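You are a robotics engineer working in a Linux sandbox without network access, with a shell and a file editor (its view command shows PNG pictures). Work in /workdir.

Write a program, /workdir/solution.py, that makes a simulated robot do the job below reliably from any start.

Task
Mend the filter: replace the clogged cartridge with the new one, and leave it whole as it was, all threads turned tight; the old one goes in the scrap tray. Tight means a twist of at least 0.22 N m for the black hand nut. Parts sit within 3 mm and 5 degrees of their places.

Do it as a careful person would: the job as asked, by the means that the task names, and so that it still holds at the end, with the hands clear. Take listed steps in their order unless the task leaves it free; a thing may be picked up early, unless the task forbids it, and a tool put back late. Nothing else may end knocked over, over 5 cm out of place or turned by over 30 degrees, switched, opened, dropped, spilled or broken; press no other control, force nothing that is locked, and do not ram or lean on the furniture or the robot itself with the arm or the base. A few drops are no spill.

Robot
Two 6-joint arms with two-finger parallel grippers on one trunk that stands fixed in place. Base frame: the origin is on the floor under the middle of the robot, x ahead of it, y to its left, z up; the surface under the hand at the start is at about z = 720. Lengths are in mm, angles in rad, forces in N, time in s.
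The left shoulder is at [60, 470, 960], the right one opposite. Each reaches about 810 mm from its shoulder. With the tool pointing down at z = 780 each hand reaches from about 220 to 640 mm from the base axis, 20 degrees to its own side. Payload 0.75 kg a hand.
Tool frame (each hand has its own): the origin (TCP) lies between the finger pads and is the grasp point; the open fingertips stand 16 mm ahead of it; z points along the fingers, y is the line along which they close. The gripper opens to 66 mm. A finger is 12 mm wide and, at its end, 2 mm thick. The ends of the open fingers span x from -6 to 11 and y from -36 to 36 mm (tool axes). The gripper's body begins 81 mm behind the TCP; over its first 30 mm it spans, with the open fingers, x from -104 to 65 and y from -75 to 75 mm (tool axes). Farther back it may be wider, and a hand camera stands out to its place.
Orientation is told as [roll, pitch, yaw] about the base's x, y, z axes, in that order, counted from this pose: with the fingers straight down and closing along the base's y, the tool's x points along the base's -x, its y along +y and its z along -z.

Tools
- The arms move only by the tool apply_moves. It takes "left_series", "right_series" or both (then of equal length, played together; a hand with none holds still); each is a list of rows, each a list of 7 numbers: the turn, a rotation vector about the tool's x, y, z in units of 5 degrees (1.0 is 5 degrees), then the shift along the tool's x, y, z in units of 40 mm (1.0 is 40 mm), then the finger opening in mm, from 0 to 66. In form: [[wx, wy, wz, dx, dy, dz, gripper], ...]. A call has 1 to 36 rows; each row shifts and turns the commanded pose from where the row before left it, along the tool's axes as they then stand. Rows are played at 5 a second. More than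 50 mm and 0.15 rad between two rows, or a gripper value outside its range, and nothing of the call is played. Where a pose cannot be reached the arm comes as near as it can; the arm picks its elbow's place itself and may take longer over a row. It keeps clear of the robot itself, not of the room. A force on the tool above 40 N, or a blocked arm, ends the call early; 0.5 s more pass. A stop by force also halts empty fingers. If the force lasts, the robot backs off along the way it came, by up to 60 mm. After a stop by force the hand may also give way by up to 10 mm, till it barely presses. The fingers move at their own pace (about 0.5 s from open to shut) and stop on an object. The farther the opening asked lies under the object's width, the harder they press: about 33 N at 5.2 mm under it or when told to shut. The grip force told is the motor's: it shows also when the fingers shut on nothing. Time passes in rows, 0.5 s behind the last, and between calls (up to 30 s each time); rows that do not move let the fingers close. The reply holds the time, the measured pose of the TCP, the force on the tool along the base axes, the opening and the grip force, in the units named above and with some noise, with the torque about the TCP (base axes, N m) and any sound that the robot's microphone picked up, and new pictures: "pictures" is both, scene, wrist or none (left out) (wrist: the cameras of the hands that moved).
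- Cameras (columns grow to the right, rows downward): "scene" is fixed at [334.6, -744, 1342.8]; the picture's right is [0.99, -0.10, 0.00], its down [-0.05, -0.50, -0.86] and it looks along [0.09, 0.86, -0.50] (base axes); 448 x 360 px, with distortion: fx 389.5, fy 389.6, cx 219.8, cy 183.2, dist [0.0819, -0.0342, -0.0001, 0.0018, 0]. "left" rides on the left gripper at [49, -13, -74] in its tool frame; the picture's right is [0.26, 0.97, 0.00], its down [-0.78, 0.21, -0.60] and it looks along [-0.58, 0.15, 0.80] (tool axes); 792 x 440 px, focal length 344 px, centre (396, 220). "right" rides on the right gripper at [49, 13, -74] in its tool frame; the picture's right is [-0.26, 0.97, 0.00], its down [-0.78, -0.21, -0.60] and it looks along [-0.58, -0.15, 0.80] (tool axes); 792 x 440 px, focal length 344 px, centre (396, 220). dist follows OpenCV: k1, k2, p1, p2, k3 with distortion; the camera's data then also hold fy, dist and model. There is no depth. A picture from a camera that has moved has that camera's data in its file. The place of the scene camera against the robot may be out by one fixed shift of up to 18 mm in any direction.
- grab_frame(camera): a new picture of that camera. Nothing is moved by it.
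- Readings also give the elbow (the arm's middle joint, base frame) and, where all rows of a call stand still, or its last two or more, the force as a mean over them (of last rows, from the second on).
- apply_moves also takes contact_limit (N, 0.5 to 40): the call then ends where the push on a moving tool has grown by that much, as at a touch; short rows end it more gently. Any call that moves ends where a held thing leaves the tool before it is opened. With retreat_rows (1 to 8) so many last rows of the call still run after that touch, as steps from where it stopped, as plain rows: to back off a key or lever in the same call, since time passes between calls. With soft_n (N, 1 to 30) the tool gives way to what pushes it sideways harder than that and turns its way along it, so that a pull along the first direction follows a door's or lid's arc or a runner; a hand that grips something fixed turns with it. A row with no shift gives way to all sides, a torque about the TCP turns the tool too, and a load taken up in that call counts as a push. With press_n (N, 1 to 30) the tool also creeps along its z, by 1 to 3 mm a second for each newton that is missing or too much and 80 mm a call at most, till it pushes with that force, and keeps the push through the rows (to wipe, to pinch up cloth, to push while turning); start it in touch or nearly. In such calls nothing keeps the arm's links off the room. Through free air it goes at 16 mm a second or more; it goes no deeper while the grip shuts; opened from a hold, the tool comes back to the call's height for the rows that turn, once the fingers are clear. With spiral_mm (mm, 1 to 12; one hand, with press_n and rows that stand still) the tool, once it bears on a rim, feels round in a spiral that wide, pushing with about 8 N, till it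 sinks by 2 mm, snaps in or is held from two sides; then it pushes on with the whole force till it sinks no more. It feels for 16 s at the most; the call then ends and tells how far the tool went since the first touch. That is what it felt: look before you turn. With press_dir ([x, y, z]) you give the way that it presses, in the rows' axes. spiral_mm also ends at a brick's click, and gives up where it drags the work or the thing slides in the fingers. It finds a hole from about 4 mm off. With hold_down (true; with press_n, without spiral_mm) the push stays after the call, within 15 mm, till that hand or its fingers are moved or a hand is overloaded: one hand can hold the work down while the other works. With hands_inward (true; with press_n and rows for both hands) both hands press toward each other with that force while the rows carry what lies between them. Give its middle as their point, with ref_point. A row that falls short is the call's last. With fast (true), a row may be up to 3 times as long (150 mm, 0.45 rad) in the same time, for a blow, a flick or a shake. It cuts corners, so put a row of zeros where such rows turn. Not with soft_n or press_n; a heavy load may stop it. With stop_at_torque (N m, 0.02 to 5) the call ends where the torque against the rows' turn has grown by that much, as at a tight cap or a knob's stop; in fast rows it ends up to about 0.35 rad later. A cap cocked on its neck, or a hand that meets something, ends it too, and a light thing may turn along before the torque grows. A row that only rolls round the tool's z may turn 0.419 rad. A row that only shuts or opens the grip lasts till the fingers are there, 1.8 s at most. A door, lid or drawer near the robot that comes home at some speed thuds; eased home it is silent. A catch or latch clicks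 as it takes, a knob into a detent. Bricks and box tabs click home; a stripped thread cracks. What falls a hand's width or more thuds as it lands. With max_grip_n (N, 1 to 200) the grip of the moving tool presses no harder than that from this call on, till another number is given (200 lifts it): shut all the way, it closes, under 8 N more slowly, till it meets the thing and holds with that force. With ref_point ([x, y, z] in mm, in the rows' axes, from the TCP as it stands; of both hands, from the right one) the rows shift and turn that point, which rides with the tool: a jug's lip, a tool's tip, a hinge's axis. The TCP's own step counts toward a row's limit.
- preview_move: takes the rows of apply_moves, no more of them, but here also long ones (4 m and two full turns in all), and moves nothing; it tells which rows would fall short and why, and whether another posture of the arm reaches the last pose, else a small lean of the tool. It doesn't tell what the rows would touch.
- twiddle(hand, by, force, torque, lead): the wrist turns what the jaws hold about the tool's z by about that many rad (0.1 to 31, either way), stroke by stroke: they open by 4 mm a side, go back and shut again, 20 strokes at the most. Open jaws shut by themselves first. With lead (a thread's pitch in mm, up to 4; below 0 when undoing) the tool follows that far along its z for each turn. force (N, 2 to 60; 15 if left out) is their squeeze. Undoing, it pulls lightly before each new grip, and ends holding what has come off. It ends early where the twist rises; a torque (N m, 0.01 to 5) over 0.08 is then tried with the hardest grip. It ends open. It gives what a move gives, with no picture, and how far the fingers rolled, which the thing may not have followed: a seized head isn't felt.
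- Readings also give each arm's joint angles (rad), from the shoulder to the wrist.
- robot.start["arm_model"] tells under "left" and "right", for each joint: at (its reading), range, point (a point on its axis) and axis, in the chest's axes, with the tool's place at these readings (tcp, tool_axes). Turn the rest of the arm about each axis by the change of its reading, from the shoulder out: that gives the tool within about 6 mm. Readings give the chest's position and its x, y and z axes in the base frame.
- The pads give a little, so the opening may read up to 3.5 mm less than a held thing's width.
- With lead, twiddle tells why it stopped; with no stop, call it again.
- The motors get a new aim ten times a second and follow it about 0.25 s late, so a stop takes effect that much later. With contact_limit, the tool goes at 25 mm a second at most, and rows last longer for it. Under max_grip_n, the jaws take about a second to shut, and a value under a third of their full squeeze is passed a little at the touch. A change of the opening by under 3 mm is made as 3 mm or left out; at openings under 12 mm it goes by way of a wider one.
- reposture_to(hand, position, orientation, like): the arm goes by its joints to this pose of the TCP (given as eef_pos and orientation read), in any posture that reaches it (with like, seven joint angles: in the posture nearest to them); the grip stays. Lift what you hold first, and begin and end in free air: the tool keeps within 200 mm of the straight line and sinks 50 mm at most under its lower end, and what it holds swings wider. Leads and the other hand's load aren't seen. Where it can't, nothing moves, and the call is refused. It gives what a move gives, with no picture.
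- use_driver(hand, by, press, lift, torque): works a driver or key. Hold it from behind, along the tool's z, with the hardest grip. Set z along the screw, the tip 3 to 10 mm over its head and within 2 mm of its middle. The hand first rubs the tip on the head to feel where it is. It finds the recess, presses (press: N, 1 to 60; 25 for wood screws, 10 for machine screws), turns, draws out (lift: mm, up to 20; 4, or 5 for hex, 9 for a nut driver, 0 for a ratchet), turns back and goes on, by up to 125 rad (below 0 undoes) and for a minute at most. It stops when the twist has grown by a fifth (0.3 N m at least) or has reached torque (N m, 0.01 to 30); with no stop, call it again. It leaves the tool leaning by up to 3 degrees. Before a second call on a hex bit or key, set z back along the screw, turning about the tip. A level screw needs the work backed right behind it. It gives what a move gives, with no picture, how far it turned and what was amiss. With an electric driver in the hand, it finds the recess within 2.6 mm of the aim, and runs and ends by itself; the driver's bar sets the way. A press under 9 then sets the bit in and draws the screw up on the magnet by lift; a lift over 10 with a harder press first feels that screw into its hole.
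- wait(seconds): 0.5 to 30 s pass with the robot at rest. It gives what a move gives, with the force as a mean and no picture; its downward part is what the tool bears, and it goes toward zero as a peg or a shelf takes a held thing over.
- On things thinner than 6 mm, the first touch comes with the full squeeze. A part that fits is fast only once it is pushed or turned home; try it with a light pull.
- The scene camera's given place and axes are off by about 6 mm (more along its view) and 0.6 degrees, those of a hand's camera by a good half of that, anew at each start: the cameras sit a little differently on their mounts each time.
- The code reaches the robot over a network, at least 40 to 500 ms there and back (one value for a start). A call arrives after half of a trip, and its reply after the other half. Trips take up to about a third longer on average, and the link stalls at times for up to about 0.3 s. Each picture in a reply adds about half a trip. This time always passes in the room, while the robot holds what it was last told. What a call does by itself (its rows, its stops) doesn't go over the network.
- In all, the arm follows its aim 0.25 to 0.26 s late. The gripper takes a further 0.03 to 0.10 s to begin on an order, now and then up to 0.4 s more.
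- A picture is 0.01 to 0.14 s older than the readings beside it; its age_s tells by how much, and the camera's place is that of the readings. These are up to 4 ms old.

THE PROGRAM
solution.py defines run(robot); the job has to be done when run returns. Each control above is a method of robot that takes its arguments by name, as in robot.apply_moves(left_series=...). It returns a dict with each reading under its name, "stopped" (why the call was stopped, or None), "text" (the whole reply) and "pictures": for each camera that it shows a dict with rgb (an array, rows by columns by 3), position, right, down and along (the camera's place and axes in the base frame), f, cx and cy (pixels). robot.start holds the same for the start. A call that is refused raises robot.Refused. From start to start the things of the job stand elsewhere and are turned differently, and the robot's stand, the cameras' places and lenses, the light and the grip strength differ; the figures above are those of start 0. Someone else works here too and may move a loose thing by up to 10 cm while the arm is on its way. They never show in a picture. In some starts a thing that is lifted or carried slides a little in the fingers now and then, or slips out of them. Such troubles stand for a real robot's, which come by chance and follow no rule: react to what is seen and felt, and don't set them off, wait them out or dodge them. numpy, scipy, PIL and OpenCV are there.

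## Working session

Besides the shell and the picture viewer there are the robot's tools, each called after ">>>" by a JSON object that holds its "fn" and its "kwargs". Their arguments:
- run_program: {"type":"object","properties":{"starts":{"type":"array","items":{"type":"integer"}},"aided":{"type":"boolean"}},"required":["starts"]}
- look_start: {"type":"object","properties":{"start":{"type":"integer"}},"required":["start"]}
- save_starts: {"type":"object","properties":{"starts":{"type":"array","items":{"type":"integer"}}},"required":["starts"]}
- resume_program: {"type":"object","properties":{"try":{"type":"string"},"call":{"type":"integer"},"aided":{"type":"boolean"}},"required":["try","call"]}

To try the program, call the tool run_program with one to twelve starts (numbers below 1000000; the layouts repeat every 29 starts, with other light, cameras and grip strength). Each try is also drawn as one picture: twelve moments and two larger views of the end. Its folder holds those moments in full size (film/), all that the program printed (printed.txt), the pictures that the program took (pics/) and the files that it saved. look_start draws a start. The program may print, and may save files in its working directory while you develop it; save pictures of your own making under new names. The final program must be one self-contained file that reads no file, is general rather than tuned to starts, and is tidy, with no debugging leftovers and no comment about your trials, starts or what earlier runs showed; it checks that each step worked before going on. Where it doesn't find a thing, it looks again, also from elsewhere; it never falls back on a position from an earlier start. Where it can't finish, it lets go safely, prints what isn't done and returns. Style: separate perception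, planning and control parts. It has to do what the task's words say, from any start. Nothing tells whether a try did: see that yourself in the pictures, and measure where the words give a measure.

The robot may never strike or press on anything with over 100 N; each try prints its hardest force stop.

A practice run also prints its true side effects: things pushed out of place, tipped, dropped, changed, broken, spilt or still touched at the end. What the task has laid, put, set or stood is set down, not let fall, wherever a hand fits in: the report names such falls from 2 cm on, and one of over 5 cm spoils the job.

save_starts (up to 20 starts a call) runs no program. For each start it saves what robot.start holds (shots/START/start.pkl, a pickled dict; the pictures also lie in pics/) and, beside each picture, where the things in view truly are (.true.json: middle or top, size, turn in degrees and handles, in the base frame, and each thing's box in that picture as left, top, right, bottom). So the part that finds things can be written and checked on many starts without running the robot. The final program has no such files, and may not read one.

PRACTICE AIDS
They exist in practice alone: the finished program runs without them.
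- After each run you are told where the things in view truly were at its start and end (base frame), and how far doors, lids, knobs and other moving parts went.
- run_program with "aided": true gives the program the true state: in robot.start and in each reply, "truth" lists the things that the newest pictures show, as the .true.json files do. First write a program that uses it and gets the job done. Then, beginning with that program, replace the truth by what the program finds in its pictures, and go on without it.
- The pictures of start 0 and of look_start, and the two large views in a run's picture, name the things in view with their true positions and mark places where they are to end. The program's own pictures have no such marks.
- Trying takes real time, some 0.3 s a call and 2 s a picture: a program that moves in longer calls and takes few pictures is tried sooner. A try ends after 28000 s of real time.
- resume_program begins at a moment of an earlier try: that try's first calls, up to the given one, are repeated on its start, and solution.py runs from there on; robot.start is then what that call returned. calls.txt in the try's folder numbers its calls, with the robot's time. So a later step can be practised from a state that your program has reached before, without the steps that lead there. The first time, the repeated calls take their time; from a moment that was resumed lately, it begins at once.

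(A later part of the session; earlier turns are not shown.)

```bash
cd /workdir; wc -l src/*.py; cat src/74_threading.py src/80_main.py
```

```text
  132 src/10_geometry.py
  101 src/20_estimation.py
  157 src/30_shapes.py
  337 src/40_perception.py
  204 src/50_control.py
  247 src/60_planning.py
   82 src/70_job.py
  192 src/72_handling.py
  157 src/74_threading.py
  103 src/80_main.py
 1712 total


# ======================================================================================
# The job, part 3: undoing the nut and doing it up
# ======================================================================================

LEAD = THREAD_PITCH / (2 * np.pi)
TIGHT = 0.38  # N m at the wrist: 0.22 are asked for, and the wrist's friction and noise take up to 0.1
SEAT_STIFFNESS = 1.3  # N m for each rad, at the most, once the nut bears on the housing


class Threading(Handling):
    """Angles are counted about the upright line: positive ones undo the nut."""

    def nut_height(self):
        return self.nut.local[2, 3] - SEATS["nut"]

    def nut_centre(self):
        return self.nut.position() + UP * GRIP_HEIGHT["nut"]

    def stroke_pose(self, hand, tilt, angle):
        centre = self.nut_centre()
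        return swung(tool_pose(centre, heading_to(hand, centre), tilt), centre, angle)

    def stroke_angle(self, arm):
        across = self.stroke_pose(arm.hand, 0, 0)[:3, :3].T @ arm.hand.pose()[:3, 1]
        return np.arctan2(across[0], across[1])

    def reach_nut(self):
        def choose():
            hand = self.nearest(self.nut_centre())[0].hand
            stroke = self.planner.stroke(hand, self.nut_centre())
            return stroke and (hand, self.stroke_pose(hand, stroke[0], 0))

        arm = self.reach(self.nut, choose)
        self.watch(arm, self.base.position() + UP * 110)
        return arm

    def swing(self, arm, angle, pace=0.41, **options):
        """Turns the hand about the rod. Returns how far it went and whether it was stopped."""
        start, tool = self.stroke_angle(arm), arm.hand.pose()
        if lean(tool) < 0.035:
            stopped = arm.roll(-angle, pace, free=False, **options)
        else:
            angles = np.linspace(0, angle, int(abs(angle) / min(pace, 0.13)) + 2)[1:]
            stopped = arm.follow([swung(tool, self.nut_centre(), part) for part in angles], free=False, **options)
        return self.stroke_angle(arm) - start, bool(stopped)

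    def turn_nut(self, arm, angle, **options):
        """Swings the gripping hand, and takes it that the nut has followed."""
        turned, stopped = self.swing(arm, angle, **options)
        rise = np.clip(turned * LEAD, min(0.0, -self.nut_height()), max(0.0, THREAD_LENGTH - self.nut_height()))
        self.nut.local = pose(UP * rise) @ self.nut.local @ pose(turn=UP * turned)
        self.nut.loosen(spread((0.1, 0.1, 0.05 + 0.04 * abs(turned)), (0, 0, 0.03)))
        self.base.loosen(NUDGED)
        return turned, stopped

    def regrip(self, arm, side):
        """Takes a new grip on the nut at one end of the swing. Returns how far it is to the other end."""
        arm.fingers(52)
        if not arm.command_known:
            arm.synchronise()
        stroke = self.planner.stroke(arm.hand, self.nut_centre())
        if stroke is None:
            raise Trouble("the nut cannot be turned from here")
        tilt, span = stroke
        if abs(lean(arm.hand.pose()) - tilt) > 0.025:
            arm.move(self.stroke_pose(arm.hand, tilt, self.stroke_angle(arm)))
        self.swing(arm, side * span - self.stroke_angle(arm))
        if self.nut not in self.look(arm):
            raise Lost(self.base, "is not seen")
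        arm.settle(self.stroke_pose(arm.hand, tilt, side * span), 1.0, 2.0)
        self.grip(arm, self.nut)
        return 2 * span

    def base_spin(self, arm, before):
        """By how much the base has turned from a pose, as the other hand sees it."""
        self.base.loosen(spread((3, 3, 0), (0, 0, 0.15)))
        self.look(self.other(arm))
        return difference(before, self.base.pose())[5]

    def break_loose(self, arm):
        """Starts the nut, bearing down on it so that the base does not spin instead."""
        for push in (8, 14, 22):
            self.regrip(arm, -1)
            before = self.base.pose()
            self.turn_nut(arm, 0.4, pace=0.08, push=push)
            spin = self.base_spin(arm, before)
            if spin < 0.15:
                return
            self.turn_nut(arm, -spin, pace=0.08)
            self.base_spin(arm, before)
        raise Trouble("the nut does not come loose")

    def undo(self):
        """Turns the nut off its thread and lifts it. Returns the arm."""
        arm = self.reach_nut()
        self.break_loose(arm)
        left = (THREAD_LENGTH - self.nut_height()) / LEAD + 2.5
        for _ in range(45):
            stroke = self.regrip(arm, -1)
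            # An odd stroke comes first, so that the nut leaves the thread in the middle of a whole one.
            left -= self.turn_nut(arm, left % stroke if left > stroke and left % stroke > 0.5 else stroke)[0]
            if left < 0.6:
                if self.lift(arm, self.nut):
                    return arm
                left = stroke
        raise Trouble("the nut does not come off")

    def start_thread(self):
        """Sets the nut on the rod and turns it until it has taken the thread. Returns the arm."""
        place = Place(self.base, UP * (SEATS["nut"] + THREAD_LENGTH))
        arm = self.fetch(self.nut, place)
        self.carry(arm, self.nut, place)
        self.swing(arm, self.planner.span(arm.hand, arm.hand.pose(), self.nut_centre(), 1) - 0.2)
        self.mount(arm, self.nut, place)
        self.leave(arm, self.nut, place)
        angle = self.planner.span(arm.hand, arm.hand.pose(), self.nut_centre(), -1)
        self.turn_nut(arm, angle, push=4, stop_at_torque=0.2)
        return arm

    def run_down(self, arm):
        """Turns the nut until it meets resistance: briskly while it is high, slowly over the last turn."""
        for _ in range(45):
            left = self.regrip(arm, 1)
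            brisk = min(left, (self.nut_height() - 1.0) / LEAD)
            if brisk > 0.5:
                turned, stopped = self.turn_nut(arm, -brisk, push=4, stop_at_torque=0.15)
                left += turned
                if stopped:
                    return
            if left > 0.3 and self.turn_nut(arm, -left, pace=0.12, push=6, stop_at_torque=0.12)[1]:
                return
        raise Trouble("the nut does not run down")

    def tighten(self, arm):
        """Winds the nut on in short steps until the wrist holds the twist wanted. False if it turns on freely."""
        self.regrip(arm, 1)
        twist, total = 0.0, 0.0
        for _ in range(20):
            angle = twist / arm.ROLL_STIFFNESS + np.clip((TIGHT + 0.03 - twist) / SEAT_STIFFNESS, 0.04, 0.15)
            turned = -self.turn_nut(arm, -angle, pace=0.05, push=9, strained=True)[0]
            twist, total = (arm.twist() + (angle - turned) * arm.ROLL_STIFFNESS) / 2, total + turned
            if twist >= TIGHT or total > 1.2:
                break
        arm.relax()
        return twist >= TIGHT

    def do_up(self, arm):
        for _ in range(4):
            self.run_down(arm)
            before = self.base.pose()
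            tight = self.tighten(arm)
            self.base_spin(arm, before)
            if tight:
                return
        raise Trouble("the nut does not come tight")


# ======================================================================================
# The job, part 4: the steps in their order, and what to do when one fails
# ======================================================================================

class Job(Threading):
    def seat(self, thing):
        return Place(self.base, UP * SEATS[thing.name])

    def bring(self, thing, place):
        if thing.parent is not place.support:
            self.put(self.fetch(thing, place), thing, place)

    def remove_nut(self):
        if self.nut.parent:
            self.park(self.holder(self.nut) or self.undo(), self.nut, self.seat(self.nut))

    def remove_housing(self):
        if self.housing.parent:
            self.park(self.holder(self.housing) or self.take(self.housing), self.housing, self.seat(self.housing))

    def scrap_old(self):
        self.bring(self.old, Place(self.tray, UP * TRAY_FLOOR))

    def fit_new(self):
        self.bring(self.new, self.seat(self.new))

    def fit_housing(self):
        self.bring(self.housing, self.seat(self.housing))

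    def fit_nut(self):
        arm = self.reach_nut() if self.nut.parent is self.base else self.start_thread()
        self.do_up(arm)
        self.let_go(arm, self.nut)
        if self.nut_height() > 2:
            raise Trouble("the nut is tight before it is down")

    def clear_hands(self):
        for arm in self.arms.values():
            self.rest(arm)

    def withdraw(self, arm):
        """Gets a hand out from among the things, with what it holds."""
        arm.synchronise()
        load, tool = self.scene.load(arm.hand), arm.hand.pose()
        if load:
            arm.move(within_reach(arm.hand, raised(tool, max(0.0, CARRY_LEVEL - load.position()[2]))), 15)
        else:
            arm.fingers(66)
            if tool[2, 3] < CARRY_LEVEL + 40:
                arm.move(within_reach(arm.hand, backed(tool, 70)), 15)

    def recover(self, trouble):
        """Gets the hands clear and finds again what is lost."""
        for arm in self.arms.values():
            self.withdraw(arm)
        if isinstance(trouble, Lost) and not self.holder(trouble.thing):
            self.scene.forget(trouble.thing)
        lost = [thing for thing in self.scene.things.values() if not thing.known and thing.parent is None]
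        self.find(lost, [thing.position()[:2] for thing in lost if thing.position().any()])

    def attempt(self, step):
        """Does a step; each one can be begun again from wherever it has failed."""
        trouble = None
        for _ in range(5):
            try:
                if trouble:
                    self.recover(trouble)
                return step()
            except (Trouble, self.rig.robot.Refused) as error:
                print(f"Trouble: {error}")
                trouble = error
        raise trouble

    def give_up(self):
        """Stands what is held on the table, lets go and gets the hands clear."""
        for arm in self.arms.values():
            try:
                self.withdraw(arm)
                if self.scene.load(arm.hand):
                    self.park(arm, self.scene.load(arm.hand))
                self.rest(arm)
            except (Trouble, self.rig.robot.Refused) as error:
                print(f"The {arm.side} hand could not get clear: {error}")

    def mend(self):
        steps = [("find the parts", self.survey), ("take the nut off", self.remove_nut),
                 ("take the housing off", self.remove_housing), ("put the old cartridge in the tray", self.scrap_old),
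                 ("put the new cartridge in", self.fit_new), ("put the housing on", self.fit_housing),
                 ("do the nut up tight", self.fit_nut), ("get the hands clear", self.clear_hands)]
        for index, (_, step) in enumerate(steps):
            try:
                self.attempt(step)
            except (Trouble, self.rig.robot.Refused):
                self.give_up()
                print("Not done: " + "; ".join(name for name, _ in steps[index:]) + ".")
                return
        print("The filter is mended.")


def run(robot):
    Job(robot).mend()
```

```bash
cd /workdir; cat src/50_control.py
```

```text
# ======================================================================================
# Control: soft joints with friction, driven to true poses
# ======================================================================================

def line(start, end, step=25.0, turn=0.12):
    """Poses along a straight way, without its start."""
    change = difference(start, end)
    count = int(max(np.linalg.norm(change[:3]) / step, np.linalg.norm(change[3:]) / turn)) + 1
    return [blend(start, end, (k + 1) / count) for k in range(count)]


def row_poses(start, end):
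    """A step, cut into as many rows as the robot needs for it."""
    only_rolls = np.abs(difference(start, end)[:5]).max() < 1e-6
    return line(start, end, 42, 0.415 if only_rolls else 0.148)


class Arm:
    """Sends one arm its rows. The command leads the wanted angles by the joints' sag and friction."""

    SCATTER = np.array([1.0, 2.5, 3.0, 1.2, 3.0, 2.0]) / 1000  # of where a joint comes to rest
    EASING = np.array([0.5, 3.0, 2.5, 0.5, 2.0, 0.0]) / 1000  # so much less friction shows in a short move
    SAG = np.array([0, 38, 0, 0, 60, 0]) / 1e6  # rad for each mm of lever, under the arm's own weight
    GIVE = np.array([0, 3.1, 2.5, 0, 13, 0]) / 1e6  # the same, for each newton at the tool
    ROLL_STIFFNESS = 9.0  # N m for each rad

    def __init__(self, rig, side):
        self.rig, self.side, self.hand = rig, side, rig.scene.hands[side]
        self.friction = np.array([2.5, 14.0, 6.0, 2.8, 3.8, 2.2]) / 1000
        self.bias = np.zeros(6)
        self.doubt = np.tile(np.diag([1.0, 0.4]), (6, 1, 1))  # of each joint's bias and friction, in scatters
        self.opening = 66.0
        self.command, self.command_known = None, False

    def value(self, name):
        return self.rig.reply[f"{self.side}_{name}"]

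    def joints(self):
        return self.hand.linkage.reading

    def tool_reading(self):
        turn = Rotation.from_euler("xyz", self.value("orientation")).as_matrix() @ FINGERS_DOWN
        return pose(self.value("eef_pos"), turn)

    def commanded(self, joints, lead=0.0, push=0.0):
        """The pose to command for the joints to rest at these angles, bearing down with a push."""
        tool, screws = forward(joints)
        levers = -(screws[2] + np.cross(screws[3:].T, apply(tool, UP * -110))[:, 2])
        sag = levers * (self.SAG - push * self.GIVE) + [0, 0, 0.009, 0, 0, 0] + self.bias
        return pose(SHOULDER[self.side]) @ forward(joints - sag + lead)[0]

    def synchronise(self):
        """Rows count from the commanded pose, which is not told: set it to a known one, without moving."""
        command = self.commanded(self.joints())
        orientation = Rotation.from_matrix(command[:3, :3] @ FINGERS_DOWN).as_euler("xyz")
        try:
            self.rig.call("reposture_to", hand=self.side, position=command[:3, 3].tolist(),
                          orientation=orientation.tolist(), like=list(self.value("joint angles")))
            self.command_known = True
        except self.rig.robot.Refused:
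            self.command_known = False
        if self.command_known or self.command is None:
            self.command = command

    def play(self, commands, **options):
        """Plays commanded poses as rows. Returns why the robot stopped early, or None."""
        steps = [step for start, end in zip([self.command] + commands, commands) for step in row_poses(start, end)]
        for first in range(0, len(steps), 36):
            chunk = steps[first:first + 36]
            changes = [difference(start, end) for start, end in zip([self.command] + chunk, chunk)]
            rows = [np.r_[change[3:] / np.radians(5), change[:3] / 40, self.opening].round(6).tolist()
                    for change in changes]
            stopped = self.rig.call("apply_moves", **{self.side + "_series": rows}, **options)["stopped"]
            self.command = self.commanded(self.joints()) if stopped else chunk[-1]
            self.command_known &= not stopped
            self.rig.check_loads()
            if stopped and "torque" not in stopped:
                raise Trouble(f"the {self.side} arm was stopped: {stopped}")
            if stopped:
                return stopped
        return None

    def drive(self, waypoints, free=True, push=0.0, strained=False, **options):
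        """Takes the joints through sets of angles, one in each row; then takes their strain off, unless it is to stay.

        A move through free air teaches the arm's model.
        """
        start = joints = self.joints()
        strain, commands = np.zeros(6), []
        for wanted in [start] * (2 if push else 0) + waypoints:
            strain = np.clip(strain + (wanted - joints) / 0.0012, -1, 1)
            joints, way = wanted, np.trunc(strain)
            way[1] = way[1] or np.sign(push)
            friction = np.maximum(self.friction - self.EASING * np.exp(-np.abs(joints - start) / 0.015), 0)
            commands.append(self.commanded(joints, way * friction, push))
        stopped = self.play(commands + commands[-1:] * 2 + ([] if strained else [self.commanded(joints)]), **options)
        if free and not stopped:
            self.learn(self.joints() - joints, way)
        return stopped

    def learn(self, missed, way):
        """Recursive least squares for the bias and the friction of each joint that has just moved."""
        self.command_known &= bool((np.abs(missed) < 6 * self.SCATTER).all())
        missed = np.clip(missed, -3 * self.SCATTER, 3 * self.SCATTER)
        for joint in np.flatnonzero(way):
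            row, doubt = np.array([1.0, -way[joint]]), self.doubt[joint] + np.diag([0.025, 0.001])
            gain = doubt @ row / (1 + row @ doubt @ row)
            self.doubt[joint] = doubt - np.outer(gain, row @ doubt)
            self.bias[joint] += gain[0] * missed[joint]
            self.friction[joint] = max(self.friction[joint] + gain[1] * missed[joint], 0.001)

    def follow(self, path, **options):
        """Moves the true tool through the poses."""
        if not reachable(self.hand, *path, slack=0.08):
            raise Trouble(f"a pose is out of the {self.side} arm's reach")
        return self.drive([self.hand.reading_for(tool) for tool in path], **options)

    def move(self, tool, step=25.0, **options):
        return self.follow(line(self.hand.pose(), tool, step), **options)

    def roll(self, angle, pace, **options):
        """Turns the last joint alone, by about so much in each row."""
        angles = np.linspace(0, angle, int(abs(angle) / pace) + 2)[1:]
        return self.drive([self.joints() + np.eye(6)[5] * part for part in angles], **options)

    def error(self, tool, point=(0, 0, 0)):
        """How far a point of the tool is from where it would be at the given pose."""
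        return apply(self.hand.pose(), point) - apply(tool, point)

    def settle(self, tool, sideways=1.2, upright=2.5, point=(0, 0, 0), tries=5):
        """Nudges a point of the tool to within tolerance, with as few joints as will do. Returns whether it is."""
        scale = np.array([sideways, sideways, upright, 0.015, 0.015, 0.04])
        for attempt in range(tries + 1):
            now = self.hand.pose()
            miss = np.r_[-self.error(tool, point), rotvec(tool[:3, :3] @ now[:3, :3].T)] / scale
            settled = np.hypot(*miss[:2]) < 1 and np.abs(miss).max() < 1
            if settled or attempt == tries:
                return settled
            motions = adjoint(pose(-apply(now, point))) @ self.hand.linkage.motions() / scale[:, None]
            for joints in ([0], [0, 4], [0, 1, 4], [0, 1, 2, 3, 4, 5]):
                step = np.eye(6)[:, joints] @ np.linalg.lstsq(motions[:, joints], miss, rcond=None)[0]
                if (np.abs(motions @ step - miss) < [0.4, 0.4, 0.8, 0.8, 0.8, 0.8]).all():
                    break
            self.drive([self.joints() + step])

    def press(self, force):
        """Bears straight down for a moment. Returns how far the tool has sunk."""
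        before = self.hand.position()[2]
        self.drive([self.joints()], free=False, push=force)
        return before - self.hand.position()[2]

    def lower(self, tool, step=4.5):
        """Goes down to a pose in short steps. Returns whether something has stopped the tool above it."""
        for _ in range(40):
            height = self.error(tool)[2]
            if height < 3:
                return False
            self.follow([raised(tool, height - step)], free=False)
            if height - self.error(tool)[2] < 0.5 * step and self.press(8) < 3:
                break
        return True

    def relax(self):
        self.play([self.commanded(self.joints())])

    def twist(self):
        """The torque against the tool's rolling about its own axis, as the motors tell it."""
        return -self.tool_reading()[:3, 2] @ self.value("wrist_torque")

    def fingers(self, opening):
        self.opening = float(opening)
        self.play([self.command] * 2)
        return self.hand.gap


class Rig:
    """The robot: passes calls on and feeds their readings and pictures to the scene."""

    def __init__(self, robot):
        self.robot, self.scene, self.reply = robot, Scene(), robot.start
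        self.arms = {side: Arm(self, side) for side in HANDS}
        self.take(robot.start)

    def take(self, reply):
        self.reply = reply
        for arm in self.arms.values():
            arm.hand.read(arm.tool_reading())
            arm.hand.gap = float(arm.value("finger_gap"))

    def call(self, name, **arguments):
        self.take(getattr(self.robot, name)(**arguments))
        return self.reply

    def check_loads(self):
        for arm in self.arms.values():
            load = self.scene.load(arm.hand)
            if load and arm.hand.gap < WIDTH[load.name] - 12:
                self.scene.forget(load)
                raise Lost(load, "has slipped out of the fingers")

    def view(self, arm):
        return self.scene.view(arm.side, self.robot.grab_frame(camera=arm.side)["pictures"][arm.side])
```

```bash
cd /workdir; cat src/70_job.py src/72_handling.py
```

```text
# ======================================================================================
# The job, part 1: moving about and looking
# ======================================================================================

SURVEY_POINTS = [(430, -40), (560, -200), (560, 170), (380, -240), (380, 170), (520, -400), (650, -30)]


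class Looking:
    def __init__(self, robot):
        self.rig = Rig(robot)
        self.scene, self.arms = self.rig.scene, self.rig.arms
        self.planner = Planner(self.scene)
        self.base, self.housing, self.nut, self.old, self.new, self.tray = self.scene.things.values()

    def other(self, arm):
        return self.arms["left" if arm.side == "right" else "right"]

    def nearest(self, point):
        return sorted(self.arms.values(), key=lambda arm: range_to(arm.hand, point))

    def go(self, arm, path):
        if path is None:
            raise Trouble(f"the {arm.side} hand has no free way")
        if not arm.command_known:
            arm.synchronise()
        arm.follow(path)

    def travel(self, arm, goal):
        if np.linalg.norm(difference(arm.hand.pose(), goal) * spread(1, 100)) > 3:
            self.go(arm, self.planner.route(arm.hand, goal))

    def rest(self, arm):
        if np.linalg.norm(arm.error(REST[arm.side])) > 30:
            self.travel(arm, REST[arm.side])

    def look(self, arm, seek=()):
        """Takes a picture. Returns the things that showed where they are now believed to be."""
        view = self.rig.view(arm)
        if arm.hand.gap > 62:
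            self.scene.fit_fingers(view)
        seen = self.scene.observe(view)
        for thing in seek:
            if not thing.known and self.scene.search(view, thing):
                seen += self.scene.group(thing)
        return seen

    def look_at(self, arm, point, distance, tilt, swing=0.0, seek=(), margin=30.0):
        path = self.planner.way_to_view(arm.hand, np.array(point, float), distance, tilt, swing, margin)
        if path is None:
            return []
        self.go(arm, path)
        return self.look(arm, seek)

    def find(self, things, first=()):
        """Looks over the table, with either hand and from several sides, until all the things are known."""
        for swing in (0.0, 0.5, -0.5):
            for x, y in [*first, *SURVEY_POINTS]:
                if all(thing.known for thing in things):
                    return
                point = np.array([x, y, TABLE + 40])
                arm = min(self.nearest(point), key=lambda one: self.scene.load(one.hand) is not None)
                self.rest(self.other(arm))
                self.look_at(arm, point, 450, 0.05, swing, things)
        missing = [thing.name for thing in things if not thing.known]
        if missing:
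            raise Trouble("the " + " and the ".join(missing) + " cannot be found")

    def survey(self):
        """Finds the things, then shows each arm the filter from several sides to learn that arm's errors."""
        wanted = (self.base, self.tray, self.new)
        for arm in self.arms.values():
            arm.synchronise()
            self.look(arm, wanted)
        for arm in self.arms.values():
            arm.move(REST[arm.side])
        self.find(wanted)
        for arm in self.nearest(self.base.position())[::-1]:
            self.rest(self.other(arm))
            for distance, tilt, swing in ((380, 0.35, 0), (300, 0.0, 0.6), (300, 0.0, -0.6), (290, -0.15, 0)):
                self.look_at(arm, self.base.position() + UP * 80, distance, tilt, swing)


# ======================================================================================
# The job, part 2: taking things and standing them somewhere
# ======================================================================================

NUDGED = spread((1.0, 1.0, 0), (0, 0, 0.02))
SIDE_STEPS = np.array([(0, 0), (0, 0), (2, 0), (-2, 0), (0, 2), (0, -2), (3, 3), (-3, 3), (-3, -3), (3, -3)])

# The stretches of its way down the rod, in heights above its seat, on which a part can catch.
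NARROWS = {"new cartridge": ((130, 106), (26, -12)), "housing": ((134, 92), (24, -12)), "nut": ((10, -12),)}


class Handling(Looking):
    def watch(self, arm, point):
        """Has the other hand look at what this one does, leaving it room to swing round."""
        return self.look_at(self.other(arm), point, 330, 0.42, margin=75)

    def holder(self, thing):
        return self.arms[thing.parent.name] if isinstance(thing.parent, Hand) else None

    # ---- taking ----

    def approach(self, arm, thing, tool):
        """Brings the open fingers round a thing, checking on the way. False if the thing has moved meanwhile."""
        planned, entry = thing.position(), entry_depth(thing)

        def aim(back):
            return backed(pose(thing.position() - planned) @ tool, back)

        self.rest(self.other(arm))
        arm.command_known = False
        for back in (entry + 65, entry):
            self.travel(arm, within_reach(arm.hand, aim(back)))
            if thing not in self.look(arm):
                raise Lost(self.scene.root(thing), "is not seen")
            if np.linalg.norm(thing.position() - planned) > 12:
                return False
        arm.settle(aim(entry - 2), 1.3, 4)
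        arm.move(aim(entry - 24), 10)
        if not arm.settle(aim(entry - 24), 2, 4, tries=3):
            raise Trouble(f"the fingers do not go round the {thing.name}")
        arm.move(aim(0), 10)
        if not arm.settle(aim(0), 1.3, 2.5, tries=3) and np.linalg.norm(arm.error(aim(0))) > 4:
            raise Trouble(f"the fingers do not get down to their grip on the {thing.name}")
        return True

    def reach(self, thing, choose):
        """Brings a hand round a thing, in the grasp that choose() gives for where it stands. Returns the arm."""
        for _ in range(4):
            choice = choose()
            if choice is None:
                raise Trouble(f"the {thing.name} cannot be reached")
            if self.approach(self.arms[choice[0].name], thing, choice[1]):
                return self.arms[choice[0].name]
        raise Lost(self.scene.root(thing), "does not stay in its place")

    def grip(self, arm, thing):
        if abs(arm.fingers(0) - WIDTH[thing.name]) > 3.5:
            raise Lost(self.scene.root(thing), f"is not where the fingers sought the {thing.name}")

    def lift(self, arm, thing):
        """Draws a gripped thing straight out of its place; or, if the filter would come along, leaves it there."""
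        place, start, standing, foot = place_of(thing), arm.hand.pose(), thing.local, self.base.position()
        held = inverse(start) @ thing.pose()
        held[1, 3] -= apply(held, UP * GRIP_HEIGHT[thing.name])[1]  # the pads have centred it
        thing.reset(arm.hand, held, spread(1.0, (0.015, 0.015, 0.03)))
        for height in (10, 22) if place.on_rod else ():
            arm.move(raised(start, height), 4, free=False)
            self.base.loosen(NUDGED)
            seen = self.base in self.look(self.other(arm))
            risen = arm.error(start)[2]
            if risen < height - (8 if seen else 5) or np.linalg.norm(self.base.position() - foot) > 4:
                arm.move(start, 4, free=False)
                thing.reset(self.base, standing, spread(0.5, (0.002, 0.002, 0.05)))
                return False
        arm.move(raised(start, place.headroom()), 15)
        self.look(arm)
        return True

    def take(self, thing, onward=None):
        """Takes a thing; if that can be, in a grasp with which it can be stood at the place. Returns the arm."""
        def choose():
            return self.planner.grasp(thing, place_of(thing), onward) or self.planner.grasp(thing, place_of(thing))

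        arm = self.reach(thing, choose)
        if thing.parent is self.base:
            self.watch(arm, thing.position() + UP * 60)
        self.grip(arm, thing)
        if not self.lift(arm, thing):
            raise Trouble(f"the {thing.name} does not come off")
        return arm

    def fetch(self, thing, place):
        """Gets a thing into a hand that can stand it at the place, by way of the table if need be."""
        for _ in range(3):
            arm = self.holder(thing) or self.take(thing, place)
            if self.planner.placing(arm.hand, thing, place)[1] is not None:
                return arm
            self.park(arm, thing, place)
        raise Trouble(f"the place for the {thing.name} cannot be reached")

    # ---- standing ----

    def standing(self, thing, place, height=0.0, aside=(0, 0)):
        """The tool pose, turned least from the present one, at which the held thing is upright over the place."""
        return pose(place.position() + np.r_[aside, height], righted(thing.pose())) @ inverse(thing.local)

    def carry(self, arm, thing, place):
        """Carries a held thing to above a place, and makes sure that the place is still there."""
        for _ in range(4):
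            planned, tool = place.position(), self.planner.placing(arm.hand, thing, place)[1]
            if tool is None:
                raise Trouble(f"the place for the {thing.name} cannot be reached")
            self.rest(self.other(arm))
            above = within_reach(arm.hand, raised(tool, CARRY_LEVEL - planned[2]))
            self.go(arm, self.planner.way_over(arm.hand, thing, above))
            seen = self.look(arm)
            if place.on_rod or place.support and place.support not in seen:
                seen += self.watch(arm, planned + UP * (100 if place.on_rod else 30))
            if place.support and place.support not in seen:
                raise Lost(place.support, "is not seen")
            if np.linalg.norm(place.position() - planned) < 10:
                return
        raise Lost(place.support, "does not stay in its place")

    def line_up(self, arm, thing, place, height, aside):
        """Holds a thing upright at a height over its place on the rod, as both cameras see it."""
        arm.move(self.standing(thing, place, height, aside), 12)
        for _ in range(4):
            thing.loosen(spread(0.4, 0.004))
            if self.base not in self.look(arm) + self.look(self.other(arm)):
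                raise Lost(self.base, "is not seen")
            tool, foot = self.standing(thing, place, height, aside), thing.local[:3, 3]
            far = np.hypot(*arm.error(tool, foot)[:2]) > 2.5 or lean(thing.pose()) > 0.03
            if arm.settle(tool, 0.9, 2.5, foot) and not far:
                return

    def height_over(self, arm, thing, place):
        """How far a held thing is above its place on the rod, as the other hand sees it."""
        thing.loosen(spread((0.5, 0.5, 2.0), 0.004))
        self.base.loosen(NUDGED)
        self.look(arm)
        self.look(self.other(arm))
        return thing.position()[2] - place.position()[2]

    def mount(self, arm, thing, place):
        """Lets a held thing down the rod until it bears on its place; where it catches, tries a little to each side."""
        for top, bottom in NARROWS[thing.name]:
            for aside in SIDE_STEPS:
                self.line_up(arm, thing, place, top, aside)
                stopped = arm.lower(self.standing(thing, place, bottom, aside), 9 if bottom > 0 else 4.5)
                if not stopped and bottom > 0 or stopped and abs(self.height_over(arm, thing, place)) < 2:
                    break
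            else:
                raise Trouble(f"the {thing.name} does not go home")

    def set_down(self, arm, thing, place):
        """Lets a held thing down until the table or the tray bears it."""
        arm.move(self.standing(thing, place, 45))
        self.look(arm)
        arm.move(self.standing(thing, place, 7), 10)
        if not arm.lower(self.standing(thing, place, -20)) or thing.position()[2] - place.position()[2] > 14:
            raise Trouble(f"the {thing.name} does not come to stand")

    def leave(self, arm, thing, place):
        """From now on a held thing is reckoned as standing at the place."""
        frame = pose(np.r_[thing.position()[:2], place.position()[2]], righted(thing.pose()))
        local = inverse(place.support.pose()) @ frame if place.support else frame
        thing.reset(place.support, local, spread((1, 1, 0.5) if place.on_rod else (2, 2, 0), (0, 0, 0.05)))

    def let_go(self, arm, thing):
        """Opens the fingers, draws them off a thing and checks that it has stayed."""
        arm.relax()
        arm.fingers(66)
        arm.move(within_reach(arm.hand, backed(arm.hand.pose(), entry_depth(thing) + 6)), 15)
        if thing not in self.look(arm):
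            raise Lost(self.scene.root(thing), "is not seen")

    def put(self, arm, thing, place):
        self.carry(arm, thing, place)
        (self.mount if place.on_rod else self.set_down)(arm, thing, place)
        self.leave(arm, thing, place)
        self.let_go(arm, thing)

    def park(self, arm, thing, onward=None):
        """Stands a held thing on a free spot of the table, from which it can be brought to the onward place."""
        def usable(spot):
            return self.planner.placing(arm.hand, thing, spot)[0] < 1.2 and self.planner.grasp(thing, spot, onward)

        hands = {arm.hand, self.nearest(onward.position())[0].hand if onward else arm.hand}
        self.put(arm, thing, self.planner.parking(thing, hands, usable))
```

```bash
cd /workdir; cat src/60_planning.py; cat dev/full.py dev/tr.py dev/mk.sh dev/p.sh
```

```text
# ======================================================================================
# Planning: reach, clearance, viewpoints, grasps, free places and ways
# ======================================================================================

JOINT_RANGE = np.array([[-2.9, -1.0, ELBOW_STRAIGHT + 0.28, -2.9, 0.3, -2.93], [2.9, 1.1, 2.7, 2.9, 2.09, 2.93]])
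REST = {"left": tool_pose((270, 320, 1060), -0.62, 0.2), "right": tool_pose((270, -320, 1060), 0.62, 0.2)}
CARRY_LEVEL = TABLE + ROD_TOP + 14  # the underside of a carried thing clears everything that stands about
GRIP_HEIGHT = {"nut": 22.0, "housing": 92.0, "old cartridge": 76.0, "new cartridge": 76.0}
GRIP_TILTS = (0.15, 0.3, 0.45, 0.6, 0.75, 0.9, 1.05)


def reachable(hand, *tools, slack=0.0):
    return all((JOINT_RANGE[0] - slack < joints).all() and (joints < JOINT_RANGE[1] + slack).all()
               for joints in map(hand.reading_for, tools))


def awkwardness(hand, tool):
    """Grows as the wrist is twisted or the elbow stretched; infinite out of reach."""
    if not reachable(hand, tool):
        return np.inf
    joints = hand.reading_for(tool)
    return 0.4 * abs(joints[3]) + 0.1 * abs(joints[5]) + 1.5 * max(0.0, 0.75 + ELBOW_STRAIGHT - joints[2])


def heading_to(hand, point):
    return bearing(SHOULDER[hand.name], point)


def range_to(hand, point):
    return np.hypot(*(point[:2] - SHOULDER[hand.name][:2]))


def backed(tool, distance):
    return tool @ pose(UP * -distance)


def looking_at(hand, point, distance, tilt, swing=0.0):
    """A tool pose that shows a point in the open part of the picture, between the fingertips."""
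    sight = CAMERA_MOUNT[hand.name][:3, :3] @ [0, -0.15, 1]
    tool = tool_pose((0, 0, 0), heading_to(hand, point) + swing, tilt)
    return pose(point - apply(tool, CAMERA_MOUNT[hand.name][:3, 3] + sight * distance)) @ tool


def entry_depth(thing):
    """How far the tool is drawn back from its grasp for the fingertips to be clear of the thing."""
    return thing.height - GRIP_HEIGHT[thing.name] + 28


def within_reach(hand, tool):
    """The pose, drawn towards the shoulder as far as is needed."""
    inward = pose(rot(UP * heading_to(hand, tool[:3, 3])) @ [-12, 0, 0])
    for _ in range(20):
        if reachable(hand, tool):
            break
        tool = inward @ tool
    return tool


def sweep(hand, *corners):
    """Poses along straight ways from corner to corner, on which the last joint keeps off its end stop."""
    path = []
    for start, end in zip(corners, corners[1:]):
        roll = hand.reading_for(end)[5] - hand.reading_for(start)[5]
        unrolled = end @ pose(turn=UP * -roll)
        count = max(len(line(start, unrolled)), int(abs(roll) / 0.12) + 1)
        path += [blend(start, unrolled, share) @ pose(turn=UP * roll * share)
                 for share in np.arange(1, count + 1) / count]
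    return path


class Place:
    """Where a thing's underside is to stand: an offset from the thing that bears it, or a point on the table."""

    def __init__(self, support, offset):
        self.support, self.offset = support, np.array(offset, float)
        self.on_rod = support is not None and support.name == "base"

    def position(self):
        return apply(self.support.pose(), self.offset) if self.support else self.offset

    def headroom(self):
        """How far a thing has to go straight up to be free of the place."""
        return CARRY_LEVEL - self.position()[2] if self.on_rod else 45.0


def place_of(thing):
    return Place(thing.parent, thing.local[:3, 3])


class Planner:
    def __init__(self, scene):
        self.scene = scene

    # ---- clearance and ways ----

    def clearance(self, hand, tools, ignore=(), gap=None):
        """The least distance of the hand and its load, at any of the poses, from all other things."""
        held = [thing for thing in self.scene.things.values() if thing.parent is hand]
        own = [(pose(), part) for part in hand_parts(gap or hand.gap)]
        own += [(thing.local, part) for thing in held if thing not in ignore for part in thing.parts]
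        own_points = np.vstack([apply(frame, part.skin) for frame, part in own])
        swept = np.vstack([apply(tool, own_points) for tool in tools])
        least = 4 * (swept[:, 2].min() - TABLE)  # the table's height is known far better than the things' places
        for other in self.scene.solids():
            if other is not hand and other not in held and other not in ignore:
                frame, parts = other.pose(), other.parts
                local = apply(inverse(frame), swept)
                points = apply(frame, np.vstack([part.skin for part in parts]))
                points = np.vstack([apply(inverse(tool), points) for tool in tools])
                distances = [part.distances(local).max(1).min() for part in parts]
                distances += [part.distances(apply(inverse(place), points)).max(1).min() for place, part in own]
                least = min(least, min(distances) - (25 if isinstance(other, Hand) else 0))
        return least

    def route(self, hand, goal, margin=25.0):
        """Poses from here to the goal: straight if that is clear, else over the top. None if there is no way."""
        start = hand.pose()
        margin = min(margin, self.clearance(hand, [start, goal]) - 1)
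        if margin < 1 or not reachable(hand, goal):
            return None
        top = max(start[2, 3], goal[2, 3])
        for height in [None, *np.arange(top, 1140, 35)]:
            corners = [start, goal]
            if height:
                corners[1:1] = [within_reach(hand, raised(end, height - end[2, 3])) for end in corners]
            path = sweep(hand, *corners)
            if reachable(hand, *path, slack=0.05) and self.clearance(hand, path) >= margin:
                return path
        return None

    def way_over(self, hand, load, goal):
        """A route to the goal on which a load is first raised to the carrying level, and above it if that can be."""
        start = hand.pose()
        high = within_reach(hand, raised(start, max(0.0, CARRY_LEVEL - load.position()[2])))
        for extra in (25, 12, 0):
            up, over = sweep(hand, start, raised(high, extra)), sweep(hand, raised(high, extra), raised(goal, extra), goal)
            if reachable(hand, *up, *over, slack=0.05) and self.clearance(hand, over) > 9:
                return up + over
        return self.route(hand, goal)

    def way_to_view(self, hand, point, distance, tilt, swing=0.0, margin=30.0):
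        """A route to the viewpoint nearest to the wished one that can be had."""
        for farther in (0, 30, 60, 100, 150, 220):
            for more in (0, 0.12, -0.12, 0.25, -0.25, 0.4):
                tool = looking_at(hand, point, distance + farther, tilt + more, swing)
                if reachable(hand, tool) and tool[2, 3] > 915 and self.clearance(hand, [tool]) > margin:
                    path = self.route(hand, tool)
                    if path:
                        return path
        return None

    # ---- grasps and places ----

    def stance(self, hand, thing, frame, grasp, headroom):
        """The easiest clear way for a hand to hold a round thing that has the given pose: (cost, tool).

        The grasp is the tool's pose in the thing's frame; it may be turned freely about the thing's axis.
        """
        options = []
        for angle in np.arange(36) * np.pi / 18:
            tool = frame @ pose(turn=UP * angle) @ grasp
            if abs(tool[2, 1]) < 0.25 and reachable(hand, tool):
                tools = [tool, backed(tool, entry_depth(thing)), raised(tool, headroom / 2), raised(tool, headroom)]
                options.append((max(awkwardness(hand, one) for one in tools) + abs(tool[2, 1]), tools))
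        ignore = [thing, *self.scene.hands.values()] + [other for other in self.scene.things.values()
                                                        if other.name in SEATS and other.parent
                                                        and np.hypot(*(other.position() - frame[:3, 3])[:2]) < 10]
        for cost, tools in sorted(options, key=lambda option: option[0]):
            if cost < np.inf and self.clearance(hand, tools, ignore, 66.0) > 10:
                return cost, tools[0]
        return np.inf, None

    def placing(self, hand, thing, place, grasp=None):
        """The easiest way to stand a thing at a place: (cost, tool)."""
        frame = pose(place.position(), UP * heading_to(hand, place.position()))
        return self.stance(hand, thing, frame, inverse(thing.local) if grasp is None else grasp, place.headroom())

    def tilts(self, hand, thing, onward):
        """The tilts at which a thing may be gripped. The nut goes onto the rod at the one at which it is turned."""
        if thing.name != "nut":
            return GRIP_TILTS
        if onward is None:
            return (0.0, *GRIP_TILTS)
        return (self.stroke(hand, onward.position() + UP * GRIP_HEIGHT["nut"]) or ())[:1]

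    def grasp(self, thing, place, onward=None):
        """The easiest (hand, tool) to take a thing from a place with, such that it can be stood at another; or None."""
        best, choice = np.inf, None
        for hand in self.scene.hands.values():
            for tilt in self.tilts(hand, thing, onward):
                grasp = tool_pose(UP * GRIP_HEIGHT[thing.name], 0, tilt)
                cost, tool = self.placing(hand, thing, place, grasp) if tilt < best else (np.inf, None)
                if onward and cost < np.inf:
                    cost += self.placing(hand, thing, onward, grasp)[0]
                if cost + tilt < best:
                    best, choice = cost + tilt, (hand, tool)
        return choice

    def free_places(self, thing):
        """The cells of the table, each with a cost for standing a thing there: it should be bare all round."""
        cells = self.scene.cells.reshape(-1, 3)
        room = 10 * cv2.distanceTransform(np.pad(self.scene.bare, 1).astype(np.uint8), cv2.DIST_L2, 5)[1:-1, 1:-1]
        cost = np.where(room > thing.radius + 22, 0.01 * np.maximum(0, 100 - room), np.inf).ravel()
        for other in self.scene.things.values():
            if other.known and other is not thing:
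                local = apply(inverse(other.pose()), cells)
                apart = np.min([part.distances(local)[:, :16].max(1) for part in other.parts], axis=0)
                cost += np.where(apart > thing.radius + 30, 0.008 * np.maximum(0, 140 - apart), np.inf)
        return cells, cost

    def parking(self, thing, hands, usable):
        """The best free place, near the thing and within easy reach of the hands, that passes a test."""
        cells, cost = self.free_places(thing)
        cost += 0.002 * np.linalg.norm(cells - thing.position(), axis=1) + 0.003 * np.maximum(0, cells[:, 0] - 480)
        for hand in hands:
            ranges = np.linalg.norm(cells[:, :2] - SHOULDER[hand.name][:2], axis=1)
            cost += 0.006 * np.maximum(0, np.abs(ranges - 420) - 70)
        for _ in range(30):
            best = cost.argmin()
            if cost[best] < np.inf and usable(Place(None, cells[best])):
                return Place(None, cells[best])
            cost[np.linalg.norm(cells - cells[best], axis=1) < 30] = np.inf
        raise Trouble(f"there is no free place for the {thing.name}")

    # ---- turning the nut ----

    @staticmethod
    def span(hand, tool, centre, side, headroom=0.0):
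        """How far a hand can swing from a pose about the upright line through a point, to one side."""
        angle, roll = 0.0, hand.reading_for(tool)[5]
        while abs(angle) < 5.1:
            ahead = swung(tool, centre, angle + side * 0.1)
            if not reachable(hand, ahead, raised(ahead, headroom)) or abs(hand.reading_for(ahead)[5] - roll) > 1:
                break
            angle, roll = angle + side * 0.1, hand.reading_for(ahead)[5]
        return angle

    def stroke(self, hand, centre):
        """The least tilt with which a hand can swing round the nut, and how far it can to either side."""
        for tilt in (0.0, 0.06, 0.12, 0.18, 0.25, 0.35, 0.5):
            middle = tool_pose(centre, heading_to(hand, centre), tilt)
            span = min(2.6, *(abs(self.span(hand, middle, centre, side, 28)) for side in (1, -1)))
            if span > 0.9:
                return tilt, span
        return None
traced(Handling,'approach','lift','take','carry','line_up','mount','set_down','let_go','park','height_over')
traced(Threading,'undo','break_loose','start_thread','run_down','tighten','turn_nut','base_spin')
traced(Job,'recover','give_up')
traced(Arm,'lower','press','fingers')
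_tw=Arm.twist
def _twist(s):
    r=_tw(s); state(s,'twist %.2f'%r); return r
Arm.twist=_twist
_st=Arm.settle
def _settle(s,tool,*a,**k):
    n=len(s.rig.robot.log); r=_st(s,tool,*a,**k); n=len(s.rig.robot.log)-n
    SET.append(n)
    if not r: print('   settle failed',n,s.error(tool))
    return r
Arm.settle=_settle; SET=[]
def run(robot):
    robot=Logged(robot)
    try:
        J=Job(robot)
        if 'SNAP' in globals(): restore(J,SNAP); resumed(J)
        else: J.mend()
        print('settles',np.bincount(SET),'calls',len(robot.log),'t',J.rig.reply['clock'])
        for a in J.arms.values(): print(a.side,'friction',a.friction*1e3,'bias',a.bias*1e3)
    except Exception: traceback.print_exc()
    finally: robot.save()
# compact trace: truth of base/nut at each look along with calls
exec(open('/workdir/dev/core.py').read())
L=load(sys.argv[1]); a,b=(int(x) for x in sys.argv[2:4]); last=None
for i,(nm,kw,d) in list(enumerate(L))[a:b]:
    T={t['name']:t for t in d.get('truth',[])}
    s=''
    if nm=='apply_moves':
        h=[k for k in kw if k.endswith('_series')][0][:-7]; R=np.array(kw[h+'_series'])
        s='%s n%d roll %.2f g%d %s pos %s F %s Tz %.2f q5 %.2f gap %.1f %s'%(h[0],len(R),R[:,2].sum()*np.radians(5),R[-1,6],kw.get('stop_at_torque',''),np.array(d[h+'_eef_pos']),np.array(d[h+'_ft_force']).round(),d[h+'_wrist_torque'][2],d[h+'_joint angles'][6],d[h+'_finger_gap'],(d['stopped'] or '')[:18])
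    elif nm=='grab_frame':
        s='look '+kw['camera'][0]
        B=T.get('water filter base')
        if B:
            y=np.radians(B['yaw']); r=np.array(B['centre'])-rot(UP*y)@[43.3,9,77]; s+=' rod %s y%d t%s'%(r,B['yaw'],B['tilt'])
        for k,n in (('black hand nut','N'),('clear filter housing','H')):
            if k in T: s+=' %s %s y%d t%s'%(n,np.array(T[k]['centre']),T[k]['yaw'],T[k]['tilt'])
        for n in d.get('notes',[]):
            if 'state' in n:
                fr=n['state']['frames']; S=Scene(); k=S.belief.frames.index(S.things['base']); s+=' est %s y%.0f'%(fr[k][1][:2,3],yaw(fr[k][1])); k=S.belief.frames.index(S.things['nut']); s+=' nh %.1f'%(fr[k][1][2,3]-144)
    else: s=nm
    print(i,s.replace('. ',' ').replace('  ',' ').replace('  ',' ').replace('[ ','['))
#!/bin/bash
cd /workdir; cat src/*.py dev/devlog.py dev/devfit.py "$@" > solution.py; python3 -c "import solution" && date
#!/bin/bash
# compact view of a run's printed.txt
sed 's/water fil/B/; s/clear fil/H/; s/black han/N/; s/clogged c/O/; s/new cartr/W/; s/  */ /g; s/\. / /g; s/\.0 / /g; s/ -> None//; s/\[ /[/g' /workdir/runs/$1*/printed.txt | cut -c1-${2:-170}
```

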